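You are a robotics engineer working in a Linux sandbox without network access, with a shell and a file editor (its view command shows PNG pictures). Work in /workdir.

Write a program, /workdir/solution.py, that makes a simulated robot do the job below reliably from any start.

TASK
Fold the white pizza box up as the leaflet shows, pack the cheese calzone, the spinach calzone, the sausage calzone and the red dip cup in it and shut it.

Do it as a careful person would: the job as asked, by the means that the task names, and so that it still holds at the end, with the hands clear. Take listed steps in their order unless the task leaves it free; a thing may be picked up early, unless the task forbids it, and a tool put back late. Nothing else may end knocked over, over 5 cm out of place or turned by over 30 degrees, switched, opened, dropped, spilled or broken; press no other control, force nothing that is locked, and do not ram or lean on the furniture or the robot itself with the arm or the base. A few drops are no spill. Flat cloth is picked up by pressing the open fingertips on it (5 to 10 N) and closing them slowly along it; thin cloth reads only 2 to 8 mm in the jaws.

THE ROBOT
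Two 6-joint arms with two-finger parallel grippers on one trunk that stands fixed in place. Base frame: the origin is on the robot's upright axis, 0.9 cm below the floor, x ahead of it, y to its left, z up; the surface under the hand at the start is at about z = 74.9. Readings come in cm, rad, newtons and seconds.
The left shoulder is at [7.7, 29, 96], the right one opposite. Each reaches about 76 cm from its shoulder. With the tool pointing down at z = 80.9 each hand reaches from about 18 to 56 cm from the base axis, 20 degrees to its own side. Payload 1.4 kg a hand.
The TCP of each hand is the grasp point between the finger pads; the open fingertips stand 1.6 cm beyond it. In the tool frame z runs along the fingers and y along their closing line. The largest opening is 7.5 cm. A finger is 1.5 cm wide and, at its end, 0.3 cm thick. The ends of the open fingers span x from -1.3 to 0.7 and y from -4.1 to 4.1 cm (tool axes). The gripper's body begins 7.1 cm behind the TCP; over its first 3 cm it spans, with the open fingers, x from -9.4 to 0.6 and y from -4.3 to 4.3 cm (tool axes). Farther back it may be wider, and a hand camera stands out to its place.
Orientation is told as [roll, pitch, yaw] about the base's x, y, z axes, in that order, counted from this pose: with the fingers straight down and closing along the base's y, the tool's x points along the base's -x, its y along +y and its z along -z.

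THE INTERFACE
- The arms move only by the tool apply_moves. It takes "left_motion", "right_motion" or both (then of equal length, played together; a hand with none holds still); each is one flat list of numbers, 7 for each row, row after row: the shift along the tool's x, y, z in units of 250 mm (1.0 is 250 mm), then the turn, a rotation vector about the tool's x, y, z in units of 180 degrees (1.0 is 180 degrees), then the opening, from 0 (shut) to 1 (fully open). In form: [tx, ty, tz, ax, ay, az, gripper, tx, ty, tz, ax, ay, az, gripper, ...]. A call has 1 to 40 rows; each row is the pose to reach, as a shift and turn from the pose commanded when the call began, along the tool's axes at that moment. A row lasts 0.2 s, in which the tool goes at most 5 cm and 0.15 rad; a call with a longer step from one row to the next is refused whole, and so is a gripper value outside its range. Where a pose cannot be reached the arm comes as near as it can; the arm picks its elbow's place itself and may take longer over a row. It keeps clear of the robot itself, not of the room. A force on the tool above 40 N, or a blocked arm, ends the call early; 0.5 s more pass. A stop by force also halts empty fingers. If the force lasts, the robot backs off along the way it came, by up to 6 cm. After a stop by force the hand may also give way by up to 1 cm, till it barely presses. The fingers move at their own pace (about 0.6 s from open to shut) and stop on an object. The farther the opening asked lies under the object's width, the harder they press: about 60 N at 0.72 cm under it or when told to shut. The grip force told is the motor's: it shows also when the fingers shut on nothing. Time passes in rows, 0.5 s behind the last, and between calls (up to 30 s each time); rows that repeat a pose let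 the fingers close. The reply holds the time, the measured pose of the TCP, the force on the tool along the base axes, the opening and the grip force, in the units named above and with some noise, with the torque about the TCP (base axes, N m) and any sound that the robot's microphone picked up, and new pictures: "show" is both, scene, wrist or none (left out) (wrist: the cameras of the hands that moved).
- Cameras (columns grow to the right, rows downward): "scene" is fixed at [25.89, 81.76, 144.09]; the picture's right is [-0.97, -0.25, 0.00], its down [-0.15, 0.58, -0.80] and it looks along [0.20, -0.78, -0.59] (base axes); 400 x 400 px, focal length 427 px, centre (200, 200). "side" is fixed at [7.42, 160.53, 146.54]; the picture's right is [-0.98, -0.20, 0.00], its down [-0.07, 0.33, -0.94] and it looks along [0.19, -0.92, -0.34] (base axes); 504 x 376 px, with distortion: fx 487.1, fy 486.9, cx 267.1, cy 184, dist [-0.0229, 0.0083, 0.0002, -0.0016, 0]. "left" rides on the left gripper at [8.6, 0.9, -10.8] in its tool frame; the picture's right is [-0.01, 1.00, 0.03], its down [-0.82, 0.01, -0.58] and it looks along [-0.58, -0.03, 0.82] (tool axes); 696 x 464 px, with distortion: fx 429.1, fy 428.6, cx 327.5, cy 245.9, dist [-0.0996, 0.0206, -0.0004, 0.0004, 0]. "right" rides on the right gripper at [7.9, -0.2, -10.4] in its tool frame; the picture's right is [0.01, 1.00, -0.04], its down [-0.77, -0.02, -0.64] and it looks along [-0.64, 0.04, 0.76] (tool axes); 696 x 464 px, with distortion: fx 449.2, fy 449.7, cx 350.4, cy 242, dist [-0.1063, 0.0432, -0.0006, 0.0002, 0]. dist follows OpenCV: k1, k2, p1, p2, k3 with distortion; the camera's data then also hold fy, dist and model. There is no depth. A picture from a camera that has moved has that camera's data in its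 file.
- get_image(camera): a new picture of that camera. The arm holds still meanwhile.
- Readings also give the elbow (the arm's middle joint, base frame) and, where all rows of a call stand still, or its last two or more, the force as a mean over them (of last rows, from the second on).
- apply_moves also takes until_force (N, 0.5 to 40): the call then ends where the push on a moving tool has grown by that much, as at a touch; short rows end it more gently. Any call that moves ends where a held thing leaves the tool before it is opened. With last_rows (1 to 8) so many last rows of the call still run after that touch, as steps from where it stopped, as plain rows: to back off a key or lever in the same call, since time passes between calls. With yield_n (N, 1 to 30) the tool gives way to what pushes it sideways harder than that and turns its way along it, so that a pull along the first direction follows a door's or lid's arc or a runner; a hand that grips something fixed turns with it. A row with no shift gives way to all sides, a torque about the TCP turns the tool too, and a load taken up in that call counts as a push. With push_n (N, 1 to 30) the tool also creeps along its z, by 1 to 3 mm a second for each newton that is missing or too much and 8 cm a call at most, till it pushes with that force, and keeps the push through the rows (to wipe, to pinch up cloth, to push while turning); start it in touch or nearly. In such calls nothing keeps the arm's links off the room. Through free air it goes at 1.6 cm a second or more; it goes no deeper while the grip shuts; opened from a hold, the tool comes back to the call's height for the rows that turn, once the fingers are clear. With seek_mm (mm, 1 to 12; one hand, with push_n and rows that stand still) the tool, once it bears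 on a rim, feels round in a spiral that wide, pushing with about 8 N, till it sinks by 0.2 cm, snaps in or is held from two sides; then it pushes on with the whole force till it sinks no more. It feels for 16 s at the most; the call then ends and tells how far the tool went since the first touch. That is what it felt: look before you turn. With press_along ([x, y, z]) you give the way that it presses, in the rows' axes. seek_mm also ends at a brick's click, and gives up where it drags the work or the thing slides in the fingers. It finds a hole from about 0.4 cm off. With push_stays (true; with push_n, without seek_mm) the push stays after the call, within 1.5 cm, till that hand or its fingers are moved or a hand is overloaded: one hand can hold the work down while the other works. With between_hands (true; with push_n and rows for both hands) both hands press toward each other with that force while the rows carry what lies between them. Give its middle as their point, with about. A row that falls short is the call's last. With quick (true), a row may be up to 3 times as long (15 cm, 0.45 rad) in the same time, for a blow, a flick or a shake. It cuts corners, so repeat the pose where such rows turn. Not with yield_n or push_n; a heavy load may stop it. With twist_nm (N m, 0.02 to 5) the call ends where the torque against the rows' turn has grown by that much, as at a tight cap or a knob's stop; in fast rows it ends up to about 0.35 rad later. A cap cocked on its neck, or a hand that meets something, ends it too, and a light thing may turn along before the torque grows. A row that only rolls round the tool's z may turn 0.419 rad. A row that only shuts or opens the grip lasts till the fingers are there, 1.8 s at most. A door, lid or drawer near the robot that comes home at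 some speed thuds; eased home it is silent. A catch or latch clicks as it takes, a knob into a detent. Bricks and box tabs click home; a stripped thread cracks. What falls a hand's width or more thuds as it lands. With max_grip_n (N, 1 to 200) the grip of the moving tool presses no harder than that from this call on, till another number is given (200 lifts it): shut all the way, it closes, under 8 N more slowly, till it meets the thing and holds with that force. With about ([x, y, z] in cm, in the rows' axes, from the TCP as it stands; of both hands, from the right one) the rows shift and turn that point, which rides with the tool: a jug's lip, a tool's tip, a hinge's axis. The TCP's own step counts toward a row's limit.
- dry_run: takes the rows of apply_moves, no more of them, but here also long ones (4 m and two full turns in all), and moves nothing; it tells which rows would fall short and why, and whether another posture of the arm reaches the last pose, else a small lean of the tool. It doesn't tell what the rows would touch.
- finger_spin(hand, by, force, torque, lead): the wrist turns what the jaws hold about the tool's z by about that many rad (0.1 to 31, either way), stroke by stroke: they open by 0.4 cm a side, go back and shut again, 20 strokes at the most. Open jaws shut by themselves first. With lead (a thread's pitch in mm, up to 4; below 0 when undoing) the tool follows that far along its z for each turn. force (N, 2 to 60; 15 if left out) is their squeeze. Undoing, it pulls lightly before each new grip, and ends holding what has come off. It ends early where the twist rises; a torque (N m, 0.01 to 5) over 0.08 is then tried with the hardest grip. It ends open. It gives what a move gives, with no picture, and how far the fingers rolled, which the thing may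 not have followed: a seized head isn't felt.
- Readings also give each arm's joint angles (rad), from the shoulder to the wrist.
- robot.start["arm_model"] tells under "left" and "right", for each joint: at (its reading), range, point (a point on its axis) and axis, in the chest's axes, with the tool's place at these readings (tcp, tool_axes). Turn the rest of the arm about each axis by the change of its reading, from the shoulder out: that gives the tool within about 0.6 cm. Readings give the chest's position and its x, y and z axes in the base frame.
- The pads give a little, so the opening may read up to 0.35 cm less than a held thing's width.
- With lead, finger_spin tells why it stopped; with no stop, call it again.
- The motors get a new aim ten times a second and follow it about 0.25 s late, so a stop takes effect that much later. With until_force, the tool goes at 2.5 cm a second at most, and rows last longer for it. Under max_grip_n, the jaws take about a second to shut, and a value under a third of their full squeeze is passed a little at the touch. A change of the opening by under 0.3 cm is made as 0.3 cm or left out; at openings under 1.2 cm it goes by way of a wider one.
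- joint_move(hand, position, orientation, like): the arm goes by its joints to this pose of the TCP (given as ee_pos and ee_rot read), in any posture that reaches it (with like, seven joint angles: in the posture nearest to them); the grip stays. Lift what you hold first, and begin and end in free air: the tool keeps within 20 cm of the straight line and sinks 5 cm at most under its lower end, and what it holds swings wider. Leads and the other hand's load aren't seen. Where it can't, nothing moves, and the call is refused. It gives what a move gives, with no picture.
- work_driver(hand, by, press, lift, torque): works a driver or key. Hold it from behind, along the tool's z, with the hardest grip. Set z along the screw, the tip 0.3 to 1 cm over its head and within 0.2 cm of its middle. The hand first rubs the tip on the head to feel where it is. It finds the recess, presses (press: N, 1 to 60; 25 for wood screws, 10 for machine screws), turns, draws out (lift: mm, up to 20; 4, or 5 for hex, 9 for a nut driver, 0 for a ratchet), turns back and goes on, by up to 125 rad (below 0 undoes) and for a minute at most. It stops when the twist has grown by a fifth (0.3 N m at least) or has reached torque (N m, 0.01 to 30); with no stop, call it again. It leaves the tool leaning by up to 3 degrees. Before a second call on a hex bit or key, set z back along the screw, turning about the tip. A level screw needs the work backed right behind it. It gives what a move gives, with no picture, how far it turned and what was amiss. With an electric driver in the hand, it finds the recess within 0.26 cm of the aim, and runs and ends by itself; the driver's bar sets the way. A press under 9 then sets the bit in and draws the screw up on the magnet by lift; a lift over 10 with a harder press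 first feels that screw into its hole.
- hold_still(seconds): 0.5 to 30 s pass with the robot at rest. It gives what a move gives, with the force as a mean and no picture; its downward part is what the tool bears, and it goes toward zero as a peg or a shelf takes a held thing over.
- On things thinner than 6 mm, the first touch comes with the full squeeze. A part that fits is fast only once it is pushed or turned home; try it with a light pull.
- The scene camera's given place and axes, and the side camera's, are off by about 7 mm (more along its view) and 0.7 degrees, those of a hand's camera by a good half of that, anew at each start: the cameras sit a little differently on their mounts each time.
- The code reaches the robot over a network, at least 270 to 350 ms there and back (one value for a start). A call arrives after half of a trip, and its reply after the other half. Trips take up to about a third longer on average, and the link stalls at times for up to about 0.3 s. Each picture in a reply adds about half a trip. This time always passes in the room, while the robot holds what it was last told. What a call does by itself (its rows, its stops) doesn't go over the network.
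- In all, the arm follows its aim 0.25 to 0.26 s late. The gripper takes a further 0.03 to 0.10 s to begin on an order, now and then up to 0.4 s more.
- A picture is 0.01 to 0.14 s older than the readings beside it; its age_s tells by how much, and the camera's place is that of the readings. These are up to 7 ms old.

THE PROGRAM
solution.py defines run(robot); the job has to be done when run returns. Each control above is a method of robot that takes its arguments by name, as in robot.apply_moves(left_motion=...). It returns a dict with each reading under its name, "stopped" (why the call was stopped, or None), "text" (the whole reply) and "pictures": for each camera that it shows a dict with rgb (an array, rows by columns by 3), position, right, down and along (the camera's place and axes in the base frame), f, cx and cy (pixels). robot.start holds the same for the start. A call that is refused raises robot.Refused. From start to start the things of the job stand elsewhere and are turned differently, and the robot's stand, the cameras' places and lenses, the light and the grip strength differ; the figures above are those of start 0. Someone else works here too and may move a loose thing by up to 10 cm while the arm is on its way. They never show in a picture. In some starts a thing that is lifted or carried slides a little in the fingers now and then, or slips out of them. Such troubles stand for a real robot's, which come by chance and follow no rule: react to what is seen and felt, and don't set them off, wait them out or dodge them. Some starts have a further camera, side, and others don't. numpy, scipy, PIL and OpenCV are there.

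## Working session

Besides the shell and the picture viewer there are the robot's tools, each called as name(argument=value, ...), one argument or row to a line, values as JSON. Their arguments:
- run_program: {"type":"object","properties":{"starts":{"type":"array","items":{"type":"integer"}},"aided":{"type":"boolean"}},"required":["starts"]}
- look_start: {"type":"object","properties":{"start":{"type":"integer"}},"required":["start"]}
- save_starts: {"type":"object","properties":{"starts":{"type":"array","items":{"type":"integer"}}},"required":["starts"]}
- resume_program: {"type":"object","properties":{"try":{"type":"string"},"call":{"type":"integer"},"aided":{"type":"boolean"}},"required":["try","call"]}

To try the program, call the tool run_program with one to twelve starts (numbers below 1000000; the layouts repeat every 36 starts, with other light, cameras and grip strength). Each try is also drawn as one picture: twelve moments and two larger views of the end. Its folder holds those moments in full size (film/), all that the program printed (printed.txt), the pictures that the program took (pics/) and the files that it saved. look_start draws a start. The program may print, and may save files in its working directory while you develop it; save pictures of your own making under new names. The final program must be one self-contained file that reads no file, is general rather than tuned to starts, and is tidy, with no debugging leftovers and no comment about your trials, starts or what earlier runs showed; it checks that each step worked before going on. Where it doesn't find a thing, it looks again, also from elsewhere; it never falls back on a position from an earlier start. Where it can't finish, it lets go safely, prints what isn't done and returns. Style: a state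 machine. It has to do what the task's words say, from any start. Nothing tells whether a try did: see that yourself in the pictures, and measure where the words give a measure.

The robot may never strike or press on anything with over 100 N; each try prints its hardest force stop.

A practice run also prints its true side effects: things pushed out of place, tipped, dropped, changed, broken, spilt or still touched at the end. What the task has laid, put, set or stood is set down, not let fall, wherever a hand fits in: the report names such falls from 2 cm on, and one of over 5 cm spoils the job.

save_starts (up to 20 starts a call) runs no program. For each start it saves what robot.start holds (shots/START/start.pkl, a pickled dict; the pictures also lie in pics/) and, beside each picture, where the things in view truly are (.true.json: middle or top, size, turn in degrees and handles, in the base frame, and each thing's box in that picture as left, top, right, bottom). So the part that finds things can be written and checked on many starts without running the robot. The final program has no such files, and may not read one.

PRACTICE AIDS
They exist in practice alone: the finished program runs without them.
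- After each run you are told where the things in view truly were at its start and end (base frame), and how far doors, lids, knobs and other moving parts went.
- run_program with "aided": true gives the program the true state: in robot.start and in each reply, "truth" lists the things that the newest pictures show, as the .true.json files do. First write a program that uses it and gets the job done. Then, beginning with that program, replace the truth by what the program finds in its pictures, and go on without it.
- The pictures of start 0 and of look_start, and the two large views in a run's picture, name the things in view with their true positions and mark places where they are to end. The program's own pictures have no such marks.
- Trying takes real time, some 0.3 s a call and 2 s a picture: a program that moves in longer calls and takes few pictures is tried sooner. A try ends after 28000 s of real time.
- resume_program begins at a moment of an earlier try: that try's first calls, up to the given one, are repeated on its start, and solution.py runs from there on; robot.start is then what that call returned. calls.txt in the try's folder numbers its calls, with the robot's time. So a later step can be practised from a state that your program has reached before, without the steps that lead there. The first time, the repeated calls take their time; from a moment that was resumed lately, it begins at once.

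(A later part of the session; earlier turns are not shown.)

```bash
cd /workdir && cat dev/pack.py
```

```text
# Places in the box (x, y, turn). At each, the inner finger comes down beside the end of the one before it.
SLOTS = [(-3.0, -5.0, 0), (5.35, -2.6, 90), (3.0, 5.7, 180), (-5.35, 3.8, 270)]


@functools.cache
def grasps(kind):
    """Poses of the hand in the frame of a piece of food, with their costs."""
    if kind == "cup":
        choices = itertools.product(range(0, 360, 20), [0], range(-45, 41, 5), (0, -5, 5), [0])
    else:
        choices = itertools.product((0, 180), (0, -7, 7, -14, 14), range(-45, 41, 5), (0, -5, 5), (0, -1.2, 1.2))
    out, hand = {}, hand_spheres(7.5)
    for turn, skew, tilt, cant, along in choices:
        R = rz((turn + skew) * DEG) @ rot(X * cant * DEG) @ rot(Y * tilt * DEG) @ DOWN
        low = hand[:, :3] @ R[2] - hand[:, 3]
        if low[hand[:, 2] < -2.5].min() > low.min() + 0.4 and not (skew and along):
            T = frame(R, (along - 0.9 * R[0, 2], -0.9 * R[1, 2], 0.3 * (not cant) - low.min()))
            out[turn, skew, tilt, cant, along] = T, 0.0022 * skew ** 2 + 0.004 * abs(tilt) + 0.17 * abs(cant) + 0.2 * abs(along)
    return out


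def food_spheres(cell, pieces):
    """Spheres of these pieces of food, in the box frame; a far one keeps the list from being empty."""
    return np.vstack([moved(inv(cell.B), f.spheres(cell.table)) for f in pieces] + [(0, 0, -99, 0)])


def packed(cell, food):
    """Whether a piece of food lies where one was set down in the box, clear of where the lid's wings and flap come down."""
    if food.stuck:
        return cell.in_box(food)
    S = moved(inv(cell.B), food.spheres(0))
    inside = (np.abs(S[:, :2] - (0, 0.7)) - (0, 0.4)).max(1) + S[:, 3] < (9.3 if food.kind == "cup" else 9.9)
    return inside.all() and any(np.linalg.norm(place - food.within(cell.B)) < 2.5 for place in cell.laid)


def slot_targets(cell, food):
    """The free places in the box, as (cost, pose in the box frame)."""
    others = list(filter(cell.in_box, cell.without(food).food))
    taken = {np.linalg.norm(np.array(SLOTS)[:, :2] - f.within(cell.B), axis=1).argmin() for f in others}
    if food.kind == "cup":
        targets = [(0, level(5.4 * np.sign(x), 0.7 + 5.8 * np.sign(y), turn, CARD / 2))
                   for k, (x, y, _) in enumerate(SLOTS) if k not in taken for turn in range(0, 360, 30)]
    else:
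        targets = [((0.1 + 0.15 * flipped) * ((k + 1) % 4 not in taken), level(*slot, CARD / 2) @ level(0, 0, 180 * flipped))
                   for k, slot in enumerate(SLOTS) if k not in taken for flipped in (0, 1)]
    return [(cost + 0.25 * max(1.2 - gap_between(moved(T, BODY[food.kind]), food_spheres(cell, others)), 0), T)
            for cost, T in targets]


def relay_targets(cell, cost):
    """Places on the open lid and on the base, where food can be taken up again with another grasp or by the other hand."""
    free = [21, 25] * (not any(map(cell.on_lid, cell.food))) + [3] * (not any(map(cell.on_blank, cell.food)))
    return [(cost + 0.001 * abs(turn % 180 - 90), level(0, y, turn, CARD / 2)) for y in free for turn in range(0, 360, 30)]


def awkward(cell, P):
    """The cost of food lying at these places, too far from the shoulders or too near them."""
    reach = np.min([np.linalg.norm(P - arm.chain.base[:2], axis=-1) for arm in cell.arms.values()], 0)
    return 0.03 * np.maximum(np.abs(reach - 37) - 7, 0) + 0.04 * np.maximum(29 - P[..., 0], 0)


def aside_targets(cell, food, station):
    """Free places on the table, out of the way of the box as it goes to a station and is worked on there."""
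    swept = moved(np.array([between(cell.B, station, t) for t in (0, 0.5, 1)]), outline_spheres({})).reshape(-1, 4)
    others = np.vstack([f.spheres(cell.table) for f in cell.food if f is not food] + [swept[:1]])
    poses = np.array([level(x, y, turn, cell.table) for x in range(24, 64, 3) for y in range(-51, 61, 3)
                      for turn in range(0, 180, 30) if np.hypot(*food.place - (x, y)) < 45])
    S = moved(poses, BODY[food.kind][::2])
    on_blank = Blocks(list(box_blocks(station, {}).values()) + list(box_blocks(cell.B, {}).values())).gap(S)
    free = np.min([on_blank - 2.2, gap_between(S, swept) - 2, gap_between(S, others) - 2.5,
                   Blocks([cell.leaflet]).gap(S) - 8, cell.inland(S[..., :3]).min(1) - 3], 0)
    cost = 0.04 * np.maximum(8 - on_blank, 0) + 0.06 * np.maximum(5 - gap_between(S, others), 0)
    cost += awkward(cell, poses[:, :2, 3]) + 0.002 * np.linalg.norm(poses[:, :2, 3] - food.place, axis=1)
    return [(cost[k], inv(cell.B) @ poses[k] @ level(0, 0, turn))
            for k in [k for k in np.argsort(cost) if free[k] > 0][:90] for turn in (0, 180)]


def still_there(cell, arm, food):
    """A last look before the fingers come down beside a piece of food. If it has moved, they go up and look for it."""
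    if food.alarms > 1 or not cell.map(cell.snap(arm.name)).misses(food):
        return True
    place, food.doubt = food.place, 2.0
    cell.watch(view(cell, arm, np.r_[place, cell.table], 38, 7.5))
    food.alarms += np.linalg.norm(food.place - place) < 1
    return False


class Carry:
    """Takes a piece of food to the best of some targets, each given as (cost, pose in the box frame); if final, to stay."""

    LOOK = shift(3, 0, -9)
    changes = ()

    def __init__(self, cell, food, targets, final=False):
        self.cell, self.food, self.targets, self.final = cell, food, targets, final
        self.tried = cell.tried[food]
        self.score, self.ease, self.choice = -9.0, -9.0, None
        self.plan()

    def plan(self):
        cell, table = self.cell.without(self.food), grasps(self.food.kind)
        source, others, boxed = inv(cell.B) @ self.food.pose(cell.table), food_spheres(cell, cell.food), cell.in_box(self.food)
        # A grasp that is not square to a calzone holds less well, which counts for more after a slip.
        picks = Ways(table, lambda *key: table[key][1] + 0.015 * min(len(self.tried), 2) * abs(key[1]),
                     lambda *key: [source @ T for T in (table[key][0] @ self.LOOK, table[key][0], above(table[key][0], 8))],
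                     7.5, margin=-0.5 if boxed else 0.3)
        fingers = moved(picks.poses[:, 1], finger_spheres(7.5))
        picks.cost += 0.4 * np.maximum((0.6 if boxed else 1.8) - gap_between(fingers, others), 0)
        picks.cost += 0.5 * boxed * np.maximum(np.abs(fingers[..., :2] * (fingers[..., 2:3] < 2)).max((1, 2)) - 8.8, 0)
        # The walls merely guide a finger that brushes them, but the back ears would be bent outward.
        ears = Blocks([block for name, block in box_blocks(np.eye(4), cell.ang).items() if "back ear" in name])
        for arm in cell.arms.values():
            found = {pick.key: pick for pick in picks.rank(cell, arm, cell.B, self.tried) if not pick.blockers}
            self.ease = max([self.ease] + [pick.score for pick in found.values()])
            found = dict(itertools.islice(found.items(), len(self.targets) and 2000 // len(self.targets) + 1))
            if not found:
                continue
            puts = Ways([(*key, n) for key in found for n in range(len(self.targets))],
                        lambda *key: 1 - found[key[:-1]].score + self.targets[key[-1]][0],
                        lambda *key: [above(self.targets[key[-1]][1], z) @ table[key[:-1]][0] for z in (8, 0)], 6, margin=-1.2)
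            puts.cost += 0.4 * np.maximum(0.6 - gap_between(moved(puts.poses[:, 1], finger_spheres(6.5)[::2]), others), 0)
            put = next((put for put in puts.rank(cell, arm, cell.B) if ears.gap(moved(put.poses[1], hand_spheres(6.5))) > 0.4), None)
            if put and put.score > self.score:
                self.score, self.choice = put.score, put

    def perform(self):
        cell, food, arm = self.cell, self.food, self.choice.arm
        cell.park(arm.other)
        grasp, expected = grasps(food.kind)[self.choice.key[:-1]][0], food.pose(cell.table)
        arm.go(expected @ grasp @ self.LOOK, 7.5, show="wrist")
        food.doubt += 1
        cell.watch()
        if food.kind == "cup":
            food.yaw = yaw_of(expected)
        distance, angle = apart(food.pose(cell.table), expected)
        if food not in cell.food or distance > 2 or angle > 0.2 or self.final and packed(cell, food):
            return
        self.tried.append((arm.name, self.choice.key[:-1]))
        arm.line(above(food.pose(cell.table) @ grasp, 6.5 if cell.in_box(food) else 3.2))
        arm.settle(0.2)
        if still_there(cell, arm, food):
            self.bring(arm, self.pick(arm, grasp))

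    def bring(self, arm, held):
        """Sets the food down at its target or, if the box is no longer there, where it came from."""
        cell, target = self.cell, self.targets[self.choice.key[-1]][1]
        arm.go(cell.B @ above(target, 8) @ held, show="wrist")
        try:
            cell.confirm_box()
        except Fault:
            arm.go(self.food.pose(cell.table + 8) @ held)
            self.put(arm, held, self.food.pose(cell.table + CARD))
            raise
        self.put(arm, held, cell.B @ target)

    def pick(self, arm, grasp):
        """Takes the food low down with a light grip; gives the hand's pose in the food's frame."""
        cell, food = self.cell, self.food
        T = food.pose(cell.table) @ grasp
        arm.line(above(T, 0.3), step=0.8)
        arm.settle(0.2)
        touch_down(arm, T, TIP)
        floor = lowest(moved(arm.pose(), finger_spheres(7.5))) + 0.1
        # The hand keeps a height best when it comes to it from above.
        T = food.pose(floor) @ grasp
        arm.line([above(T, 2), T], step=0.8)
        for _ in range(2):
            high = (arm.pose() - T)[2, 3]
            if high > 0.15:
                arm.line(above(arm.target(), -high))
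        arm.send([arm.slack()], 0, 10, max_grip_n=4)
        self.feel(arm)
        held = inv(food.pose(floor)) @ arm.pose()
        held[:2, 3] += held[:2, 1] * ((grasp - held)[:2, 3] @ held[:2, 1])
        cell.food.remove(food)
        arm.burden = moved(inv(held), BODY[food.kind])
        arm.line(above(T, 7.5 if cell.on_blank(food) else 3), step=0.8)
        self.feel(arm)
        return held

    def feel(self, arm):
        if not 4.0 < arm.width < 6.3:
            raise Fault(f"the {self.food.kind} is not between the fingers")

    def put(self, arm, held, target):
        cell, food = self.cell, self.food
        arm.line(above(target, np.clip((arm.target() - target @ held)[2, 3] - 0.8, 2, 6.8)) @ held)
        arm.settle(0.4)
        arm.line(target @ held, step=0.8)
        arm.settle(0.3, 2)
        self.feel(arm)
        if self.final:
            cell.laid.append((inv(cell.B) @ target)[:2, 3])
        arm.jaws(min(7.5, arm.width + 1.2), max_grip_n=200, loose=True)
        food.put(arm.pose() @ inv(held))
        cell.food.append(food)
        arm.burden = arm.burden[:0]
        self.tried.clear()
        arm.rise(9, show="wrist")
        cell.study()
        cell.watch()
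        if food.doubt > 0.6:
            cell.watch(view(cell, arm, target[:3, 3], 30))


def strokes(cell, food):
    """The best of the free ways to slide a piece of food, as {(direction, length): cost}."""
    blocks, out = Blocks([cell.leaflet] + cell.without(food).things()), {}
    for turn, length in itertools.product(range(0, 360, 20), (6, 11, 17)):
        path = food.spheres(cell.table) + np.linspace(0, length, 7)[:, None, None] * np.r_[rz(turn * DEG) @ X, 0]
        gap = np.minimum(blocks.gap(path), cell.inland(path[..., :3]).min(1) - 3)
        gain = awkward(cell, food.place) - awkward(cell, path[-1, :, :2].mean(0))
        if gain > -0.05 and (gap[1:] > np.clip(gap[0] - 0.2, -0.7, 2)).all():
            out[turn, length] = 0.05 * max(6 - gap[-1], 0) + 0.016 * length - 2 * gain
    return dict(sorted(out.items(), key=lambda item: item[1])[:12])


class Rake:
    """Slides a piece of food that lies where it cannot be grasped, with the shut fingers set down behind it."""

    STANCES = stances((0, 15, 30, 42, 51, 58), 30)
    changes = ()

    def __init__(self, cell, food):
        self.cell, self.food, self.tried = cell, food, cell.tried["Rake", "food"]
        costs, body = strokes(cell, food), food.spheres(0) - (*food.place, 0, 0)
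        along = {turn: rz(turn * DEG) @ X for turn, _ in costs}
        rear = {turn: (body[:, 3] - body[:, :3] @ a)[np.abs(body[:, :3] @ cross(Z, a)) < 1.5].max() for turn, a in along.items()}
        # A stroke is made with the tips trailing; the flatter the fingers lie, the more they may rest on the food.
        keys = [(turn, length, behind, *stance) for turn, length in costs for stance, R in self.STANCES.items()
                for behind, flat in ((1.5, -0.1), (0.3, 0.6), (-0.8, 0.7)) if -R[:, 2] @ along[turn] > flat]

        def poses(turn, length, behind, *stance):
            R, a = self.STANCES[stance], along[turn]
            height = max(0, 2 + (behind + 1.3) * R[2, 2] / max(-R[:, 2] @ a, 0.05))
            T = inv(cell.B) @ placed(R, (*food.place, cell.table + height) - (rear[turn] + behind) * a)
            path = [4 * Z, *np.linspace(0 * a, (length + 1) * a, 5), length * a + 6 * Z]
            return [shift(*way @ cell.B[:3, :3]) @ T for way in path]

        ways = keys and Ways(keys, lambda turn, length, behind, *_: costs[turn, length] + 0.25 * (1.5 - behind), poses, 0, margin=0.3)
        choices = [c for arm in cell.arms.values() if ways for c in ways.rank(cell.without(food), arm, cell.B, self.tried)]
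        self.choice = max((c for c in choices if not c.blockers), key=lambda c: c.score, default=None)

    def perform(self):
        cell, food, arm = self.cell, self.food, self.choice.arm
        (turn, length), start = self.choice.key[:2], np.r_[food.place, cell.table]
        along, (hover, low) = rz(turn * DEG) @ X, cell.B @ self.choice.poses[:2]
        food.doubt += 1
        cell.watch(view(cell, arm, start, 32))
        if food not in cell.food or np.linalg.norm(food.place - start[:2]) > 1:
            return
        self.tried.append((arm.name, self.choice.key))
        cell.park(arm.other)
        arm.go(hover, 0)
        arm.settle(0.3)
        if not still_there(cell, arm, food):
            return
        arm.line(low, step=0.8)
        arm.bear(-2.5 * Z)
        arm.nudge((length + 1) * along, 0.8, push=2 * along - 2 * Z, loose=True)
        arm.rise(6, -along)
        food.put(shift(*length * along) @ food.pose(0))
        cell.watch(view(cell, arm, start + 0.6 * length * along, 38))
```

```bash
cd /workdir && cat dev/box.py && cat dev/cell.py
```

```text
CARD = 0.28


def both(half):
    """An outline that is symmetric in x, from its half at x > 0 (listed by rising y)."""
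    return half + [(-x, y) for x, y in half[::-1]]


def _panels():
    """name: (parent, point on the crease, crease axis, outline), all on the flat blank."""
    P = {
        "base": (None, (0, 0), (1, 0), both([(10.16, -10.66), (10.16, 10.66)])),
        "front": ("base", (0, -10.66), (-1, 0), both([(10.3, -15.97), (10.3, -10.66)])),
        "rim": ("front", (0, -15.97), (-1, 0), both([(10.0, -16.65), (10.0, -15.97)])),
        "inner": ("rim", (0, -16.65), (-1, 0), both([(4.0, -21.92), (4.15, -22.2), (7.25, -22.2),
                                                     (7.4, -21.92), (9.7, -21.92), (9.95, -16.65)])),
        "back": ("base", (0, 10.66), (1, 0), both([(10.16, 10.66), (10.16, 15.96)])),
        "lid": ("back", (0, 15.96), (1, 0), both([(9.7, 15.96), (9.7, 36.26)])),
        "flap": ("lid", (0, 36.26), (1, 0), both([(9.15, 36.26), (7.95, 40.72)])),
    }
    side = [(10.16, -10.32), (15.48, -10.32), (15.48, 10.32), (10.16, 10.32)]
    ear = [(10.45, 10.32), (15.28, 10.32), (15.28, 14.35), (14.25, 16.3), (10.45, 16.3)]
    wing = [(9.7, 16.7), (10.6, 16.85), (11.5, 17.35), (12.4, 18.3), (13.25, 19.6), (14.12, 21.45),
            (14.12, 33.9), (9.7, 35.45)]
    for s, tag in ((1, "+"), (-1, "-")):
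        P["side" + tag] = ("base", (10.16 * s, 0), (0, -s), [(x * s, y) for x, y in side][::s])
        P["wing" + tag] = ("lid", (9.7 * s, 0), (0, -s), [(x * s, y) for x, y in wing][::s])
        for e, end in ((1, "back ear"), (-1, "front ear")):
            P[end + tag] = ("side" + tag, (0, 10.32 * e), (e, 0), [(x * s, y * e) for x, y in ear][::s * e])
    return {n: (a, np.r_[p, 0.0], np.r_[d, 0.0], np.array(o)) for n, (a, p, d, o) in P.items()}


PANELS = _panels()
TAB_SLOTS = [np.array([(3.8, -10.25), (7.4, -10.25), (7.4, -9.8), (3.8, -9.8)]) - (dx, 0) for dx in (0, 11.2)]


LATCHED = {"front": 89.5, "rim": 86, "inner": 94, "side+": 89, "side-": 89, "front ear+": 90, "front ear-": 90}
SHUT = {"back": 87, "lid": 91}


def unfold(angles):
    """Pose of each panel (flat blank -> box frame) for these crease angles, in degrees."""
    T = {}
    for name, (parent, point, axis, _) in PANELS.items():
        T[name] = T[parent] @ hinge(point, axis, np.radians(angles.get(name, 0.0))) if parent else np.eye(4)
    return T


def within(outline, P):
    """Which of the points P (.., 2) lie inside the outline."""
    x, y = P[..., 0], P[..., 1]
    hit = np.zeros(x.shape, bool)
    for (ax, ay), (bx, by) in zip(outline, np.roll(outline, -1, 0)):
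        if ay != by:
            hit ^= ((ay > y) != (by > y)) & (x < ax + (y - ay) * (bx - ax) / (by - ay))
    return hit


def rim_points(outline, step, inset=0.35):
    """Points along an anticlockwise outline, with their outward normals."""
    P, N = [], []
    for a, b in zip(outline, np.roll(outline, -1, 0)):
        length = np.linalg.norm(b - a)
        if length > 2 * inset:
            t = (b - a) / length
            for s in np.linspace(inset, length - inset, max(1, int(length / step))):
                P.append(a + t * s)
                N.append((t[1], -t[0]))
    return np.array(P), np.array(N)


def crease(name, angles={}):
    """Frame on a panel's crease, in the box frame: x runs on from the parent panel, y along the crease."""
    parent, point, axis, _ = PANELS[name]
    return unfold(angles)[parent] @ frame(np.array([cross(Z, axis), -axis, Z]).T, point)


def family(name):
    """The panel and all that hang on it."""
    out = [name]
    for n, (parent, *_) in PANELS.items():
        if parent in out:
            out.append(n)
    return out


def guesses(name):
    """The angles at which a crease may be found, with those of the creases that move along with it."""
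    if name in family("front"):
        return [LATCHED] + [{"front": front, "rim": 0.25 * bend, "inner": 0.75 * bend}
                            for front in range(0, 60, 14) for bend in (0, 12, 30, 50, 70, 90, 110)]
    if name in SHUT:
        return [SHUT] + [{"back": back, "lid": lid} for back in (0, 6, *range(16, 90, 12))
                         for lid in range(0, back + 1, 11)]
    return [{name: angle} for angle in range(-63 * ("ear" in name), 116, 7)]


def bent(degrees):
    """The turn of a panel about its crease, in the crease's frame."""
    return frame(rot((0, -degrees * DEG, 0)))


def depth_of(name):
    """How far a panel reaches from its crease."""
    _, point, axis, outline = PANELS[name]
    return ((outline - point[:2]) @ cross(Z, axis)[:2]).max()


def box_blocks(B, angles):
    return {n: (B @ T, np.r_[PANELS[n][3].min(0), -CARD / 2], np.r_[PANELS[n][3].max(0), CARD / 2])
            for n, T in unfold(angles).items()}
class Cell:
    """The robot and what it knows of the things before it."""

    def __init__(self, robot):
        self.robot = robot
        self.arms = {name: Arm(self, name) for name in SIDE}
        self.box = Belief({"scene": Errors(), **{name: arm.err for name, arm in self.arms.items()}})
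        self.food, self.edges, self.clicks, self.lid_lifted = [], [], 0, False
        self.tried = collections.defaultdict(list)
        # The places in the box frame at which food has been packed.
        self.laid = []
        # Until the leaflet has been seen, the hands keep out of all the room where it may stand.
        self.leaflet = (np.eye(4), (50, -50, 0), (100, 50, 101))
        self.take(robot.start)
        self.mounts = {shot.camera: shot.mount for shot in self.fresh}

    @property
    def B(self):
        return self.box.B

    @property
    def ang(self):
        return self.box.angles

    @property
    def table(self):
        return self.B[2, 3] - CARD / 2

    def call(self, control, **arguments):
        return self.take(getattr(self.robot, control)(**arguments))

    def take(self, reply):
        for arm in self.arms.values():
            arm.update(reply)
        self.clicks += str(reply.get("heard")).count("click")
        self.fresh = [self.shot(p, c) for c, p in (reply.get("pictures") or {}).items() if c in self.box.errors]
        return reply

    def shot(self, picture, camera):
        shot = Shot(picture, camera, self.arms[camera].read if camera in SIDE else None)
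        self.box.place(shot)
        for name, arm in self.arms.items():
            shot.hide(np.vstack([arm.spheres(), moved(arm.pose(), arm.burden)]), 0.4 if name == camera else 1.0)
        shot.hide_block(*TRUNK[0])
        return shot

    def snap(self, camera):
        self.call("get_image", camera=camera)
        return self.fresh[0]

    def study(self, shots=None):
        """Learns from the pictures that agree with the box as it is known; tells whether none disagreed."""
        return min(self.box.study(shot)[1] for shot in shots or self.fresh) >= 0

    def weigh(self, shots, T=None, guess=None):
        """The evidence of these pictures, and the sum of their verdicts, for the box lying about at T or for a guess."""
        trial = copy.deepcopy(self.box)
        trial.assume(guess or {})
        if T is not None:
            trial.B = T
            trial.loosen(2, 3)
        return np.sum([trial.study(copy.copy(shot)) for shot in shots], 0)

    def find_box(self, shots, span, turn):
        """Searches one picture after the other for the box, till most of them agree on a place."""
        lids = [{}] + [SHUT, {"back": 10, "lid": 0}] * int(self.ang["back"] > 12)
        trials = [(*self.weigh(shots, self.B, lid), self.B, lid, shots) for lid in lids]
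        for k, shot in enumerate(shots):
            if k and max(trials, key=lambda t: t[0])[1] > 0.6 * len(shots):
                break
            self.box.place(shot)
            order = shots[k:] + shots[:k]
            trials += [(*self.weigh(order, T, lid), T, lid, order)
                       for lid in lids for T in search_box(shot, self.B, {**self.ang, **lid}, span, turn)]
        evidence, _, T, lid, order = max(trials, key=lambda t: t[0])
        if evidence < 50:
            raise Fault("the box is not in sight")
        self.box.assume(lid)
        self.shift_box(T)
        self.study(order)

    def shift_box(self, T):
        """Takes note that the box, with what lies in it, has come to about this pose."""
        for food in filter(self.in_box, self.food):
            food.put(T @ inv(self.B) @ food.pose(0))
        self.box.B = T
        self.box.loosen(2, 3.5)

    def in_box(self, food):
        return np.abs(food.within(self.B)).max() < 10

    def on_lid(self, food):
        return (np.abs(food.within(self.B) - (0, 24)) < (10, 14)).all()

    def on_blank(self, food):
        return self.in_box(food) or self.on_lid(food)

    def confirm_box(self):
        """Makes sure by the fresh pictures that the box still lies where the work was planned."""
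        before, shots = self.B, self.fresh
        if not self.study():
            shots = [self.snap("scene")] + [s for s in shots if s.camera in SIDE]
            others = [T for T in search_box(shots[0], before, self.ang, 12.5, 30) if apart(T, before)[0] > 2]
            if any(self.weigh(shots, T)[0] > self.weigh(shots, before)[0] for T in others):
                raise Fault("the box has moved")
            self.box.loosen(1.5, 3)
            self.study(shots)
        if apart(before, self.B)[0] > 3.5:
            raise Fault("the box has moved")

    def inspect(self, shots, names):
        """Measures these creases anew, and any other whose panel does not show where it should."""
        box, before = self.box, dict(self.ang)
        box.assume()
        for name in NAMES[1:]:
            if name in names or sum(fit["support"][name] for fit in map(box.fit, shots) if fit) < -4:
                options = guesses("front" if box.latched and name in LATCHED else name)
                # A latched front has no angles to adjust, so it cannot gain from stray edges as the others do.
                box.assume(max([{}] + options, key=lambda guess: self.weigh(shots, guess=guess)[0] + 3 * (not guess)
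                               + 70 * (guess is LATCHED)))
        if max((box.study(shot)[1] for shot in shots), default=0) < 1:
            box.assume(before)
            raise Fault("the box does not look as it should")

    def map(self, shot):
        raised = [b for b in box_blocks(self.B, self.ang).values() if b[0][2, 2] < 0.95]
        self.box.place(shot)
        return Map(shot, self.table, raised + [self.leaflet])

    def watch(self, shots=None):
        """Keeps track of the food by these pictures."""
        covered = self.ang["back"] > 30
        for view in map(self.map, shots or self.fresh):
            self.food = [f for f in self.food if covered and self.in_box(f) or not view.lacks(f)]
            for new in view.food():
                old = min((f for f in self.food if f.kind == new.kind), key=new.off, default=None)
                if not old or old.off(new) > 2.5 + max(old.doubt, new.doubt):
                    self.food += [new] * bool(self.inland(np.r_[new.place, 0]) > -4)
                    continue
                old.score += new.score
                if new.doubt < old.doubt or old.off(new) > 1 + 2.5 * new.doubt:
                    old.place, old.yaw, old.doubt = new.place, new.yaw, new.doubt
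        self.food.sort(key=lambda f: -f.score)
        self.food = [f for kind, n in WANTED.items() for f in [g for g in self.food if g.kind == kind][:n]]

    def food_missing(self):
        return len(self.food) < sum(WANTED.values())

    def inland(self, P):
        """How far points lie inside the table's edges."""
        return np.min([apply(inv(T), P)[..., 0] for T in self.edges], 0)

    def fixed(self):
        return TRUNK + [self.leaflet]

    def things(self):
        food = [(f.pose(self.table), (-4, -2.5, 0), (4, 2.5, 2.5)) for f in self.food]
        return food + list(box_blocks(self.B, self.ang).values())

    def without(self, food):
        """The cell as it would be without this piece of food."""
        cell = copy.copy(self)
        cell.food = [f for f in self.food if f is not food]
        return cell

    def gauge(self, arm, width):
        """A function that tells how far the arm, at given joint angles, stays from everything."""
        blocks = Blocks(self.fixed() + self.things())
        other = arm.other.spheres()[SPARSE]

        def gap(q):
            S = arm_spheres(arm.chain, q, width)
            laden = np.concatenate([S, moved(arm.chain.fk(q), arm.burden)], -2)
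            return np.min([blocks.gap(laden), lowest(laden) - self.table,
                           gap_between(S[..., SPARSE, :], other) - 2, own_gap(arm.chain, S)], 0)

        return gap

    def park(self, *arms):
        for arm in arms:
            s = SIDE[arm.name]
            T = pose_of([27, 44 * s, 97], [0, -0.15, 0.5 * s])
            if apart(arm.pose(), T)[0] > 3:
                arm.go(T, 7.5)
```

```bash
cd /workdir && cat dev/dev.py dev/x8.py mk ln && cat tools/lg.py && ls runs | tail -40 && ls tools
```

```text
# ---- development only ----
import pickle as _pk, time as _time, sys as _sys, base64 as _b64, zlib as _zl
TRUE = {'right side': 'side+', 'left side': 'side-', 'front wall': 'front', 'wall top': 'rim', 'inner wall': 'inner', 'back wall': 'back', 'lid': 'lid', 'lid flap': 'flap',
        'right lid wing': 'wing+', 'left lid wing': 'wing-', 'right front ear': 'front ear+', 'left front ear': 'front ear-', 'right back ear': 'back ear+', 'left back ear': 'back ear-'}
MOCK = False; ECHO = False; STOP = globals().get('STOP'); BLOB = globals().get('BLOB'); MAXFAULT = globals().get('MAXFAULT', 6)
def short(n): return n.replace('front ear', 'fe').replace('back ear', 'be').replace('side', 's').replace('wing', 'w')
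def fmt(k): return ','.join(f'{v:g}' for v in k)


class Logged:
    def __init__(s, robot):
        s._r = robot; s.start = robot.start; s.Refused = robot.Refused; s.log = []; s.n = 0; s.lines = []; s.tru = dict.fromkeys(PANELS, 0.0); s.food = {}; s.b = None; s.peak = {}
        s._add('start', {}, robot.start)
    def _add(s, name, kw, o):
        d = {k: v for k, v in o.items() if k not in ('pictures',)}; d['pictures'] = {}
        for c, p in (o.get('pictures') or {}).items():
            if not MOCK: p = dict(p); p['png'] = cv2.imencode('.png', p.pop('rgb')[:, :, ::-1])[1]; d['pictures'][c] = p
        f = _sys._getframe(2); names = []
        while f and f.f_code.co_name != 'visit': names.append(f.f_code.co_name); f = f.f_back
        s.log.append(dict(n=s.n, call=name, kw=kw, out=d, tag='<'.join(n for n in names if n not in ('call', 'send', 'advance', 'perform', 'g', 'wrapped'))[:60]))
        T = {t['name']: t for t in o.get('truth', [])}
        for k, v in TRUE.items():
            if 'white pizza box ' + k in T: s.tru[v] = T['white pizza box ' + k]['now']; s.peak[v] = max(s.peak.get(v, 0), s.tru[v])
        s.food.update({n: t for n, t in T.items() if 'calzone' in n or 'dip cup' in n}); s.b = T.get('white pizza box', s.b)
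        if o.get('heard'): s.say('  heard', o['heard'])
    def say(s, *a):
        s.lines.append(f'[{s.n}] ' + ' '.join(map(str, a)))
        if ECHO: print(s.lines[-1], flush=True)
    def __getattr__(s, name):
        f = getattr(s._r, name)
        def g(**kw):
            o = f(**kw); s.n += 1; s._add(name, kw, o); return o
        return g


def patch(cls, name):
    def deco(g):
        f = getattr(cls, name)
        def wrapped(*a, **k): return g(f, *a, **k)
        setattr(cls, name, wrapped)
    return deco


def who(c): return f'{c.arm.name[0]}({fmt(c.key)})' if c else ''


@patch(Step, 'perform')
def g(f, s, plan):
    R.peak = {}; R.notes = []; n0 = R.n
    try: f(s, plan)
    finally:
        c = s.cell; names = family('front') + ['side+', 'side-', 'front ear+', 'front ear-'] if isinstance(s, Roll) else family('back') + ['back ear+', 'back ear-'] if s.name == 'lid' else family(s.name)[:2] + [PANELS[s.name][0]] * ('ear' in s.name or s.name == 'inner')
        R.say(f'{n0}', type(s).__name__, short(s.name), who(plan.work), who(plan.help), f'v{plan.score:.2f}', *R.notes, f'^{R.peak.get(s.name, 0):.0f}', *[f'{short(n)}={R.tru[n]:.0f}({c.ang[n]:.0f})' for n in names],
              f'| {c.B[0, 3]:.1f} {c.B[1, 3]:.1f} {yaw_of(c.B) / DEG % 360:.0f}', *([f"e{R.b['centre'][0] - c.B[0, 3]:.1f},{R.b['centre'][1] - c.B[1, 3]:.1f},{wrap(R.b['yaw'] * DEG - yaw_of(c.B)) / DEG:.0f}"] if R.b and not MOCK else []))


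@patch(Fold, 'swing')
def g(f, s, *a, **k):
    n = R.n; r = f(s, *a, **k); R.notes.append(f'sw{r:.0f}/{R.n - n}'); return r


@patch(Sweep, 'meet_edge')
def g(f, s, *a):
    C = s.C; r = f(s, *a); R.notes.append(f'm{(inv(C) @ s.C)[0, 3]:.1f}'); return r


@patch(ShutLid, 'follow')
def g(f, s, arm, key, start, end, *a):
    if end in (150, 161.5) and not MOCK: R.get_image(camera='scene')
    return f(s, arm, key, start, end, *a)


@patch(Carry, 'pick')
def g(f, s, arm, grasp):
    r = f(s, arm, grasp); R.notes.append(f'w{arm.width} d{(r - grasp)[:3, 3].round(1)}'); return r


@patch(Carry, 'perform')
def g(f, s):
    R.notes = []; n0 = R.n; p = s.food.place
    try: f(s)
    finally:
        T = s.targets[s.choice.key[-1]][1]; t = min(R.food.values(), key=lambda t: np.linalg.norm(s.food.place - t['centre'][:2]), default=None)
        R.say(n0, 'Carry', s.food.kind, p.round(), who(s.choice), f'v{s.score:.2f} to {T[:2, 3].round(1)}{yaw_of(T) / DEG:.0f}', *R.notes, 'seen', apply(inv(s.cell.B), np.r_[s.food.place, 0])[:2].round(1), f'{s.food.doubt:.1f}',
              *(['true', apply(inv(level(*R.b['centre'][:2], R.b['yaw'], R.b['centre'][2])), t['centre']).round(1), t['tilt']] if t and not MOCK else []))


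@patch(Map, 'misses')
def g(f, s, food):
    r = f(s, food); rim = s.silhouette(apply(food.pose(0), LOOKS[food.kind][0]))[0]; n = s.fit(food.kind, s.tint(food.kind), food.place)
    R.say('  hover', food.kind, 'MISS' * bool(r), f'shown {s.at(s.shown, rim).mean():.2f}', n and f'off {n.off(food):.2f} score {n.score:.2f}'); return r


@patch(Rake, 'perform')
def g(f, s):
    n0 = R.n; p = s.food.place; nm = min(R.food, key=lambda n: np.linalg.norm(p - R.food[n]['centre'][:2]), default=None); t0 = R.food.get(nm)
    try: f(s)
    finally:
        t = R.food.get(nm)
        R.say(n0, 'Rake', nm and nm[:3], p.round(), who(s.choice), f'v{s.choice.score:.2f}', *(['true', np.round(t0['centre'][:2]), t0['yaw'], np.round(t['centre'][:2]), t['yaw']] if t and not MOCK else []))


@patch(Belief, 'study')
def g(f, s, shot):
    r = f(s, shot)
    if r[1] < 0 and s is J.cell.box: R.say('  disagrees', shot.camera, round(r[0]))
    return r


CASES = []; CHEAT = globals().get('CHEAT')
@patch(Cell, 'inspect')
def g(f, c, shots, names):
    if not MOCK:
        S = [{**{k: v for k, v in s.__dict__.items() if k not in ('rgb', 'grey', 'light', 'warmth')}, 'png': cv2.imencode('.png', s.rgb[:, :, ::-1])[1], 'hidden': cv2.imencode('.png', s.hidden.astype(np.uint8))[1]} for s in shots]
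        CASES.append(dict(n=R.n, step=type(J.step).__name__, names=list(names), shots=S, tru=dict(R.tru), b=R.b, box=copy.deepcopy({k: v for k, v in c.box.__dict__.items() if k != 'errors'}),
                          weights={n: e.weights.copy() for n, e in c.box.errors.items()}, food=[dict(x.__dict__) for x in c.food], edges=c.edges, tfood=copy.deepcopy(R.food), leaflet=c.leaflet))
    try: f(c, shots, names)
    finally:
        bad = [n for n, a in c.ang.items() if abs(a - R.tru[n]) > (18 if n in ('rim', 'inner') else 8)] if R.b and not MOCK else []
        if bad: R.say('  MISREAD', *[f'{short(n)}={R.tru[n]:.0f}({c.ang[n]:.0f})' for n in bad])
        if bad and CHEAT: c.box.assume(LATCHED if R.tru['rim'] > 65 and R.tru['front'] > 80 else {n: R.tru[n] for n in family('front')} if c.box.latched else {}); c.box.assume({n: R.tru[n] for n in bad if not (c.box.latched and n in LATCHED)})


def dumps(j):
    c = j.cell; d = {k: v for k, v in c.__dict__.items() if k not in ('robot', 'arms', 'box', 'fresh', 'food', 'tried')}
    K = {k: v for k, v in c.box.__dict__.items() if k != 'errors'}; K['P'] = np.linalg.cholesky(K['P'] + 1e-9 * np.eye(len(K['P']))).astype(np.float32)
    return _zl.compress(_pk.dumps(({n: {k: v for k, v in a.__dict__.items() if k not in ('cell', 'chain', 'err')} for n, a in c.arms.items()}, {n: e.weights for n, e in c.box.errors.items()}, K, d,
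                                   [f.__dict__ for f in c.food], {k: v for k, v in c.tried.items() if isinstance(k, tuple)}, j.state.name, j.stage.name, R.n)))


def loads(j, blob):
    c = j.cell; A, E, K, d, F, tried, state, stage, R.n = _pk.loads(_zl.decompress(blob)); c.__dict__.update(d); L = K['P'].astype(float); K['P'] = L @ L.T; c.box.__dict__.update(K)
    for n in A: c.arms[n].__dict__.update(A[n])
    for n in E: c.box.errors[n].weights = E[n]
    c.food = [Food.__new__(Food) for _ in F]
    for f, v in zip(c.food, F): f.toll = 0.12; f.alarms = 0; f.stuck = False; f.__dict__.update(v)
    c.tried.update(tried); j.state, j.stage, j.first = State[state], State[stage], []


@patch(Job, 'visit')
def g(f, j, state):
    if not MOCK: R.log[-1]['state'] = dumps(j)
    if state.name == STOP or j.visits[State.RECOVER] >= MAXFAULT: return State.DONE
    t = _time.process_time(); nxt = f(j, state); c = j.cell
    if nxt is State.RECOVER: R.say('FAULT', state.name, j.trouble[:110])
    elif state in (State.SURVEY, State.RECOVER, State.FIND_FOOD, State.CHECK, State.READY):
        R.say(state.name, f'{c.B[:3, 3].round(1)} {yaw_of(c.B) / DEG % 360:.0f}', R.b and (R.b['centre'], R.b['yaw']), f'inland {c.edges and c.inland(c.B[:3, 3]).round(1)}', *[f'{x.kind[:2]}{x.place.round()}' for x in c.food],
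              *([a.offset[:3, 3].round(1) for a in c.arms.values()] if state is State.SURVEY else [f'{short(n)}={R.tru[n]:.0f}({a:.0f})' for n, a in c.ang.items() if abs(a - R.tru[n]) > 8 or state is State.CHECK and n in ('lid', 'back')] * (not MOCK)))
    if _time.process_time() - t > 25: R.say('  slow', round(_time.process_time() - t))
    return nxt


def run(robot):
    import traceback
    global R, J
    R = Logged(robot); t = _time.process_time(); J = None
    try:
        J = Job(R)
        if BLOB and robot.start['clock'] > 0: loads(J, _b64.b64decode(BLOB[min(BLOB, key=lambda t: abs(t - robot.start['clock']))]))
        globals().get('main', Job.run)(J)
    except Exception:
        R.say('ERROR', *[l + '\n' for l in traceback.format_exc().split('\n') if l.strip(' ~^')][-9:])
    R.say('END', J and J.stage.name, 'faults', J and J.visits[State.RECOVER], 'cpu', round(_time.process_time() - t))
    if not MOCK: _pk.dump(R.log, open('log.pkl', 'wb')); _pk.dump((robot.start['arm_model'], CASES), open('cases.pkl', 'wb')); open('notes.txt', 'w').write('\n'.join(R.lines) + '\n'); print(R.lines[-1])
MAXFAULT = 9
Job.VISITS.update({State.SHUT: 8, State.PACK: 20, State.FIND_FOOD: 7})
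#!/bin/bash
# ./mk [extra dev modules]   or   ./mk final
cd /workdir; M="head kin cam box solid see things arm cell plan folds lid pack job"
if [ "$1" != final ]; then M="$M $@ dev"; fi
python3 - $M <<'P'
import sys
open('solution.py','w').write('\n\n\n'.join(open(f'dev/{m}.py').read().strip('\n') for m in sys.argv[1:])+'\n')
P
python3 -m py_compile solution.py
#!/bin/bash
# ./ln RUN [grep] : notes
for d in /workdir/runs/$1*; do echo "== ${d##*/}"; grep -E "${2:-.}" $d/notes.txt | cut -c1-${3:-190}; done
"""python3 tools/lg.py RUN a b [panel or thing ...]: hand in the (believed at step start) box frame, true box shift"""
import pickle,glob,sys,numpy as np,zlib
for m in 'head kin cam box solid see'.split(): exec(open(f'/workdir/dev/{m}.py').read())
TRUE=eval(open('/workdir/dev/dev.py').read().split('TRUE = ')[1].split('}')[0]+'}')
d=sorted(glob.glob(f'/workdir/runs/{sys.argv[1]}*'))[0]; L=pickle.load(open(d+'/log.pkl','rb')); tru={}; b=None
ch={h:Chain(h,pickle.load(open('/workdir/shots/18/start.pkl','rb'))['arm_model'][h]) for h in SIDE}; er={h:Errors(ch[h]) for h in SIDE}; st=None
f=lambda v,n=1:','.join(f'{x:.{n}f}' for x in v)
for e in L:
    o=e['out']
    for t in o.get('truth',[]):
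        n=t['name'].replace('white pizza box ','')
        if n=='white pizza box': b=level(*t['centre'][:2],t['yaw'],t['centre'][2]); tilt=t['tilt']
        else: tru[TRUE.get(n,n.split()[0])]=t
    if st and int(sys.argv[2])<=e['n']<=int(sys.argv[3]):
        A,E,K=pickle.loads(zlib.decompress(st))[:3]
        for h in [k[:-7] for k in e['kw'] if 'motion' in k]:
            er[h].weights=E[h]; T=inv(K['B'])@er[h].true(pose_of(o[h+'_ee_pos'],o[h+'_ee_rot']))@A[h]['offset']; M=inv(b0)@b
            print(e['n'],h[0],'<'.join(e['tag'].split('<')[:2])[:18],f(apply(T,TIP)),'F',f(K['B'][:3,:3].T@o[h+'_contact_force'],0),f"w{o[h+'_grip_width']} g{o[h+'_gripper_force']:.0f}",'box',f(M[:2,3]),f'{yaw_of(M)/DEG:.0f}',f't{tilt}'*(tilt>0),
                  *['-' if n not in tru else f"{tru[n]['now']:.0f}" if 'now' in tru[n] else f(apply(inv(b),tru[n]['centre']))+f"/{tru[n]['yaw']:.0f}/{tru[n]['tilt']}" for n in sys.argv[4:]],(o['stopped'] or '')[:70])
    if 'state' in e: st=e['state']; b0=b
092_start361
092_start366
092_start368
092_start376
092_start381
092_start387
092_start389
092_start390
092_start391
092_start392
092_start394
092_start395
093_start398
093_start399
093_start400
093_start401
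093_start403
093_start405
093_start406
093_start407
093_start408
093_start415
093_start424
093_start429
094_start405
095_start408
096_start424
097_start429
098_start424
098_start432
098_start433
098_start434
098_start435
098_start436
098_start437
098_start438
098_start439
098_start440
098_start441
098_start442
cap.py
ci.py
cmd.py
cs.py
ct.py
ed.py
eg.py
es.py
fe.py
fl.py
fm.py
fw.py
fz.py
gs.py
hv.py
kn.py
lg.py
mc.py
mock.py
mont.py
mv.py
ph.py
pk.py
qs.py
rp.py
sd.py
sv.py
sw.py
tables.pkl
tk.py
tq.py
tq2.py
util.py
```

```bash
cd /workdir && ./ln 098_start438 'READY|Lid|FAULT|END|Ear be' 220 | head -30; ./ln 090_start385 'READY|Lid|FAULT|END|Ear be' 220 | head -20
```

```text
== 098_start438
[264] 244 Ear be+ l(15,225,90) r(-6,26,30,90,180) v0.84 sw171/7 ^169 be+=89(90) s+=79(80) | 41.7 15.7 177 e0.3,0.2,-1
[286] 264 Ear be- l(30,315,135) r(0,26,42,45,135) v0.72 sw164/7 ^162 be-=85(86) s-=70(71) | 41.8 15.8 178 e0.4,0.4,-1
[577] READY [42.4 15.4 73.9] 178 ([42.6, 15.7, 73.7], 178.0) inland 11.6 ca[38. 18.] ca[48. 11.] ca[44. 20.] cu[37.  8.]
[594] 577 LiftLid lid r(1,29,1,-20,0) l(-20,1) v0.65 ^7 back=5(3) lid=-4(0) flap=62(62) w+=90(92) w-=94(95) be+=88(84) be-=85(87) | 42.3 15.4 178 e0.4,0.3,0
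[619] 594 ShutLid lid r(30,-1,0,10) l(-10,1) v0.79 ^79 back=13(18) lid=35(29) flap=62(66) w+=92(92) w-=95(93) be+=89(88) be-=85(85) | 42.1 16.4 176 e0.2,0.0,0
[677] 619 ShutLid lid r(30,-1,0,11.5) l(-10,1) v0.63 ^116 back=25(41) lid=72(52) flap=55(65) w+=99(94) w-=95(100) be+=89(87) be-=97(95) | 42.7 15.8 177 e0.2,0.2,-0
[706] 677 ShutLid lid r(20,-1,-4,10) l(-10,1) v0.67 ^85 back=25(90) lid=72(74) flap=55(65) w+=99(94) w-=95(100) be+=88(87) be-=97(95) | 42.8 17.3 177 e3.0,13.0,-12
[706] FAULT SHUT the box does not look as it should
[718] FAULT RECOVER the box is not in sight
[729] FAULT RECOVER the box is not in sight
[740] FAULT RECOVER the box is not in sight
[751] FAULT RECOVER the box is not in sight
[762] FAULT SHUT left arm: no free way
[775] FAULT SHUT the box has moved
[812] END SHUT faults 7 cpu 356
== 090_start385
[156] 135 Ear be+ r(30,90,270) l(6,-8,15,270,180) v0.81 sw172/9 ^16 be+=5(5) s+=81(81) | 43.5 11.7 201 e-0.3,0.1,0
[176] 156 Ear be+ r(15,0,135) l(6,-8,30,270,135) v0.75 sw176/7 ^164 be+=86(88) s+=69(69) | 43.3 11.7 201 e-0.0,0.1,-0
[231] 212 Ear be- r(30,90,270) l(0,0,30,315,225) v0.77 sw168/7 ^169 be-=89(89) s-=74(74) | 38.6 12.0 177 e-0.1,-0.0,0
[546] 530 LiftLid lid r(1,29,1,-20,0) l(-20,1) v0.65 ^47 back=-0(7) lid=12(0) flap=79(87) w+=90(91) w-=99(93) be+=86(89) be-=70(70) | 43.1 15.1 179 e-0.1,-0.1,0
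[590] 546 ShutLid lid r(30,-1,0,11.5) l(-10,1) v0.83 ^126 back=17(41) lid=78(39) flap=79(93) w+=93(91) w-=99(95) be+=104(89) be-=103(72) | 43.0 16.8 178 e-0.0,-0.9,1
[638] 590 ShutLid lid r(30,-1,-4,13) l(-30,1) v0.25 ^125 back=29(46) lid=125(48) flap=79(113) w+=100(91) w-=104(95) be+=172(90) be-=142(72) | 43.6 16.3 185 e0.7,-0.5,-5
[641] 638 ShutLid lid r(20,-1,-4,10) l(-30,1) v0.25 ^125 back=29(46) lid=125(48) flap=97(113) w+=100(91) w-=104(95) be+=172(90) be-=169(72) | 43.6 16.3 185 e1.3,-4.0,-11
[641] FAULT SHUT the box has moved
[698] 653 ShutLid lid r(20,-1,0,10) l(0,1) v0.61 ^126 back=19(31) lid=80(26) flap=79(124) w+=93(89) w-=99(99) be+=104(102) be-=104(68) | 46.2 11.4 174 e-1.3,0.9,0
[739] END SHUT faults 1 cpu 218
```

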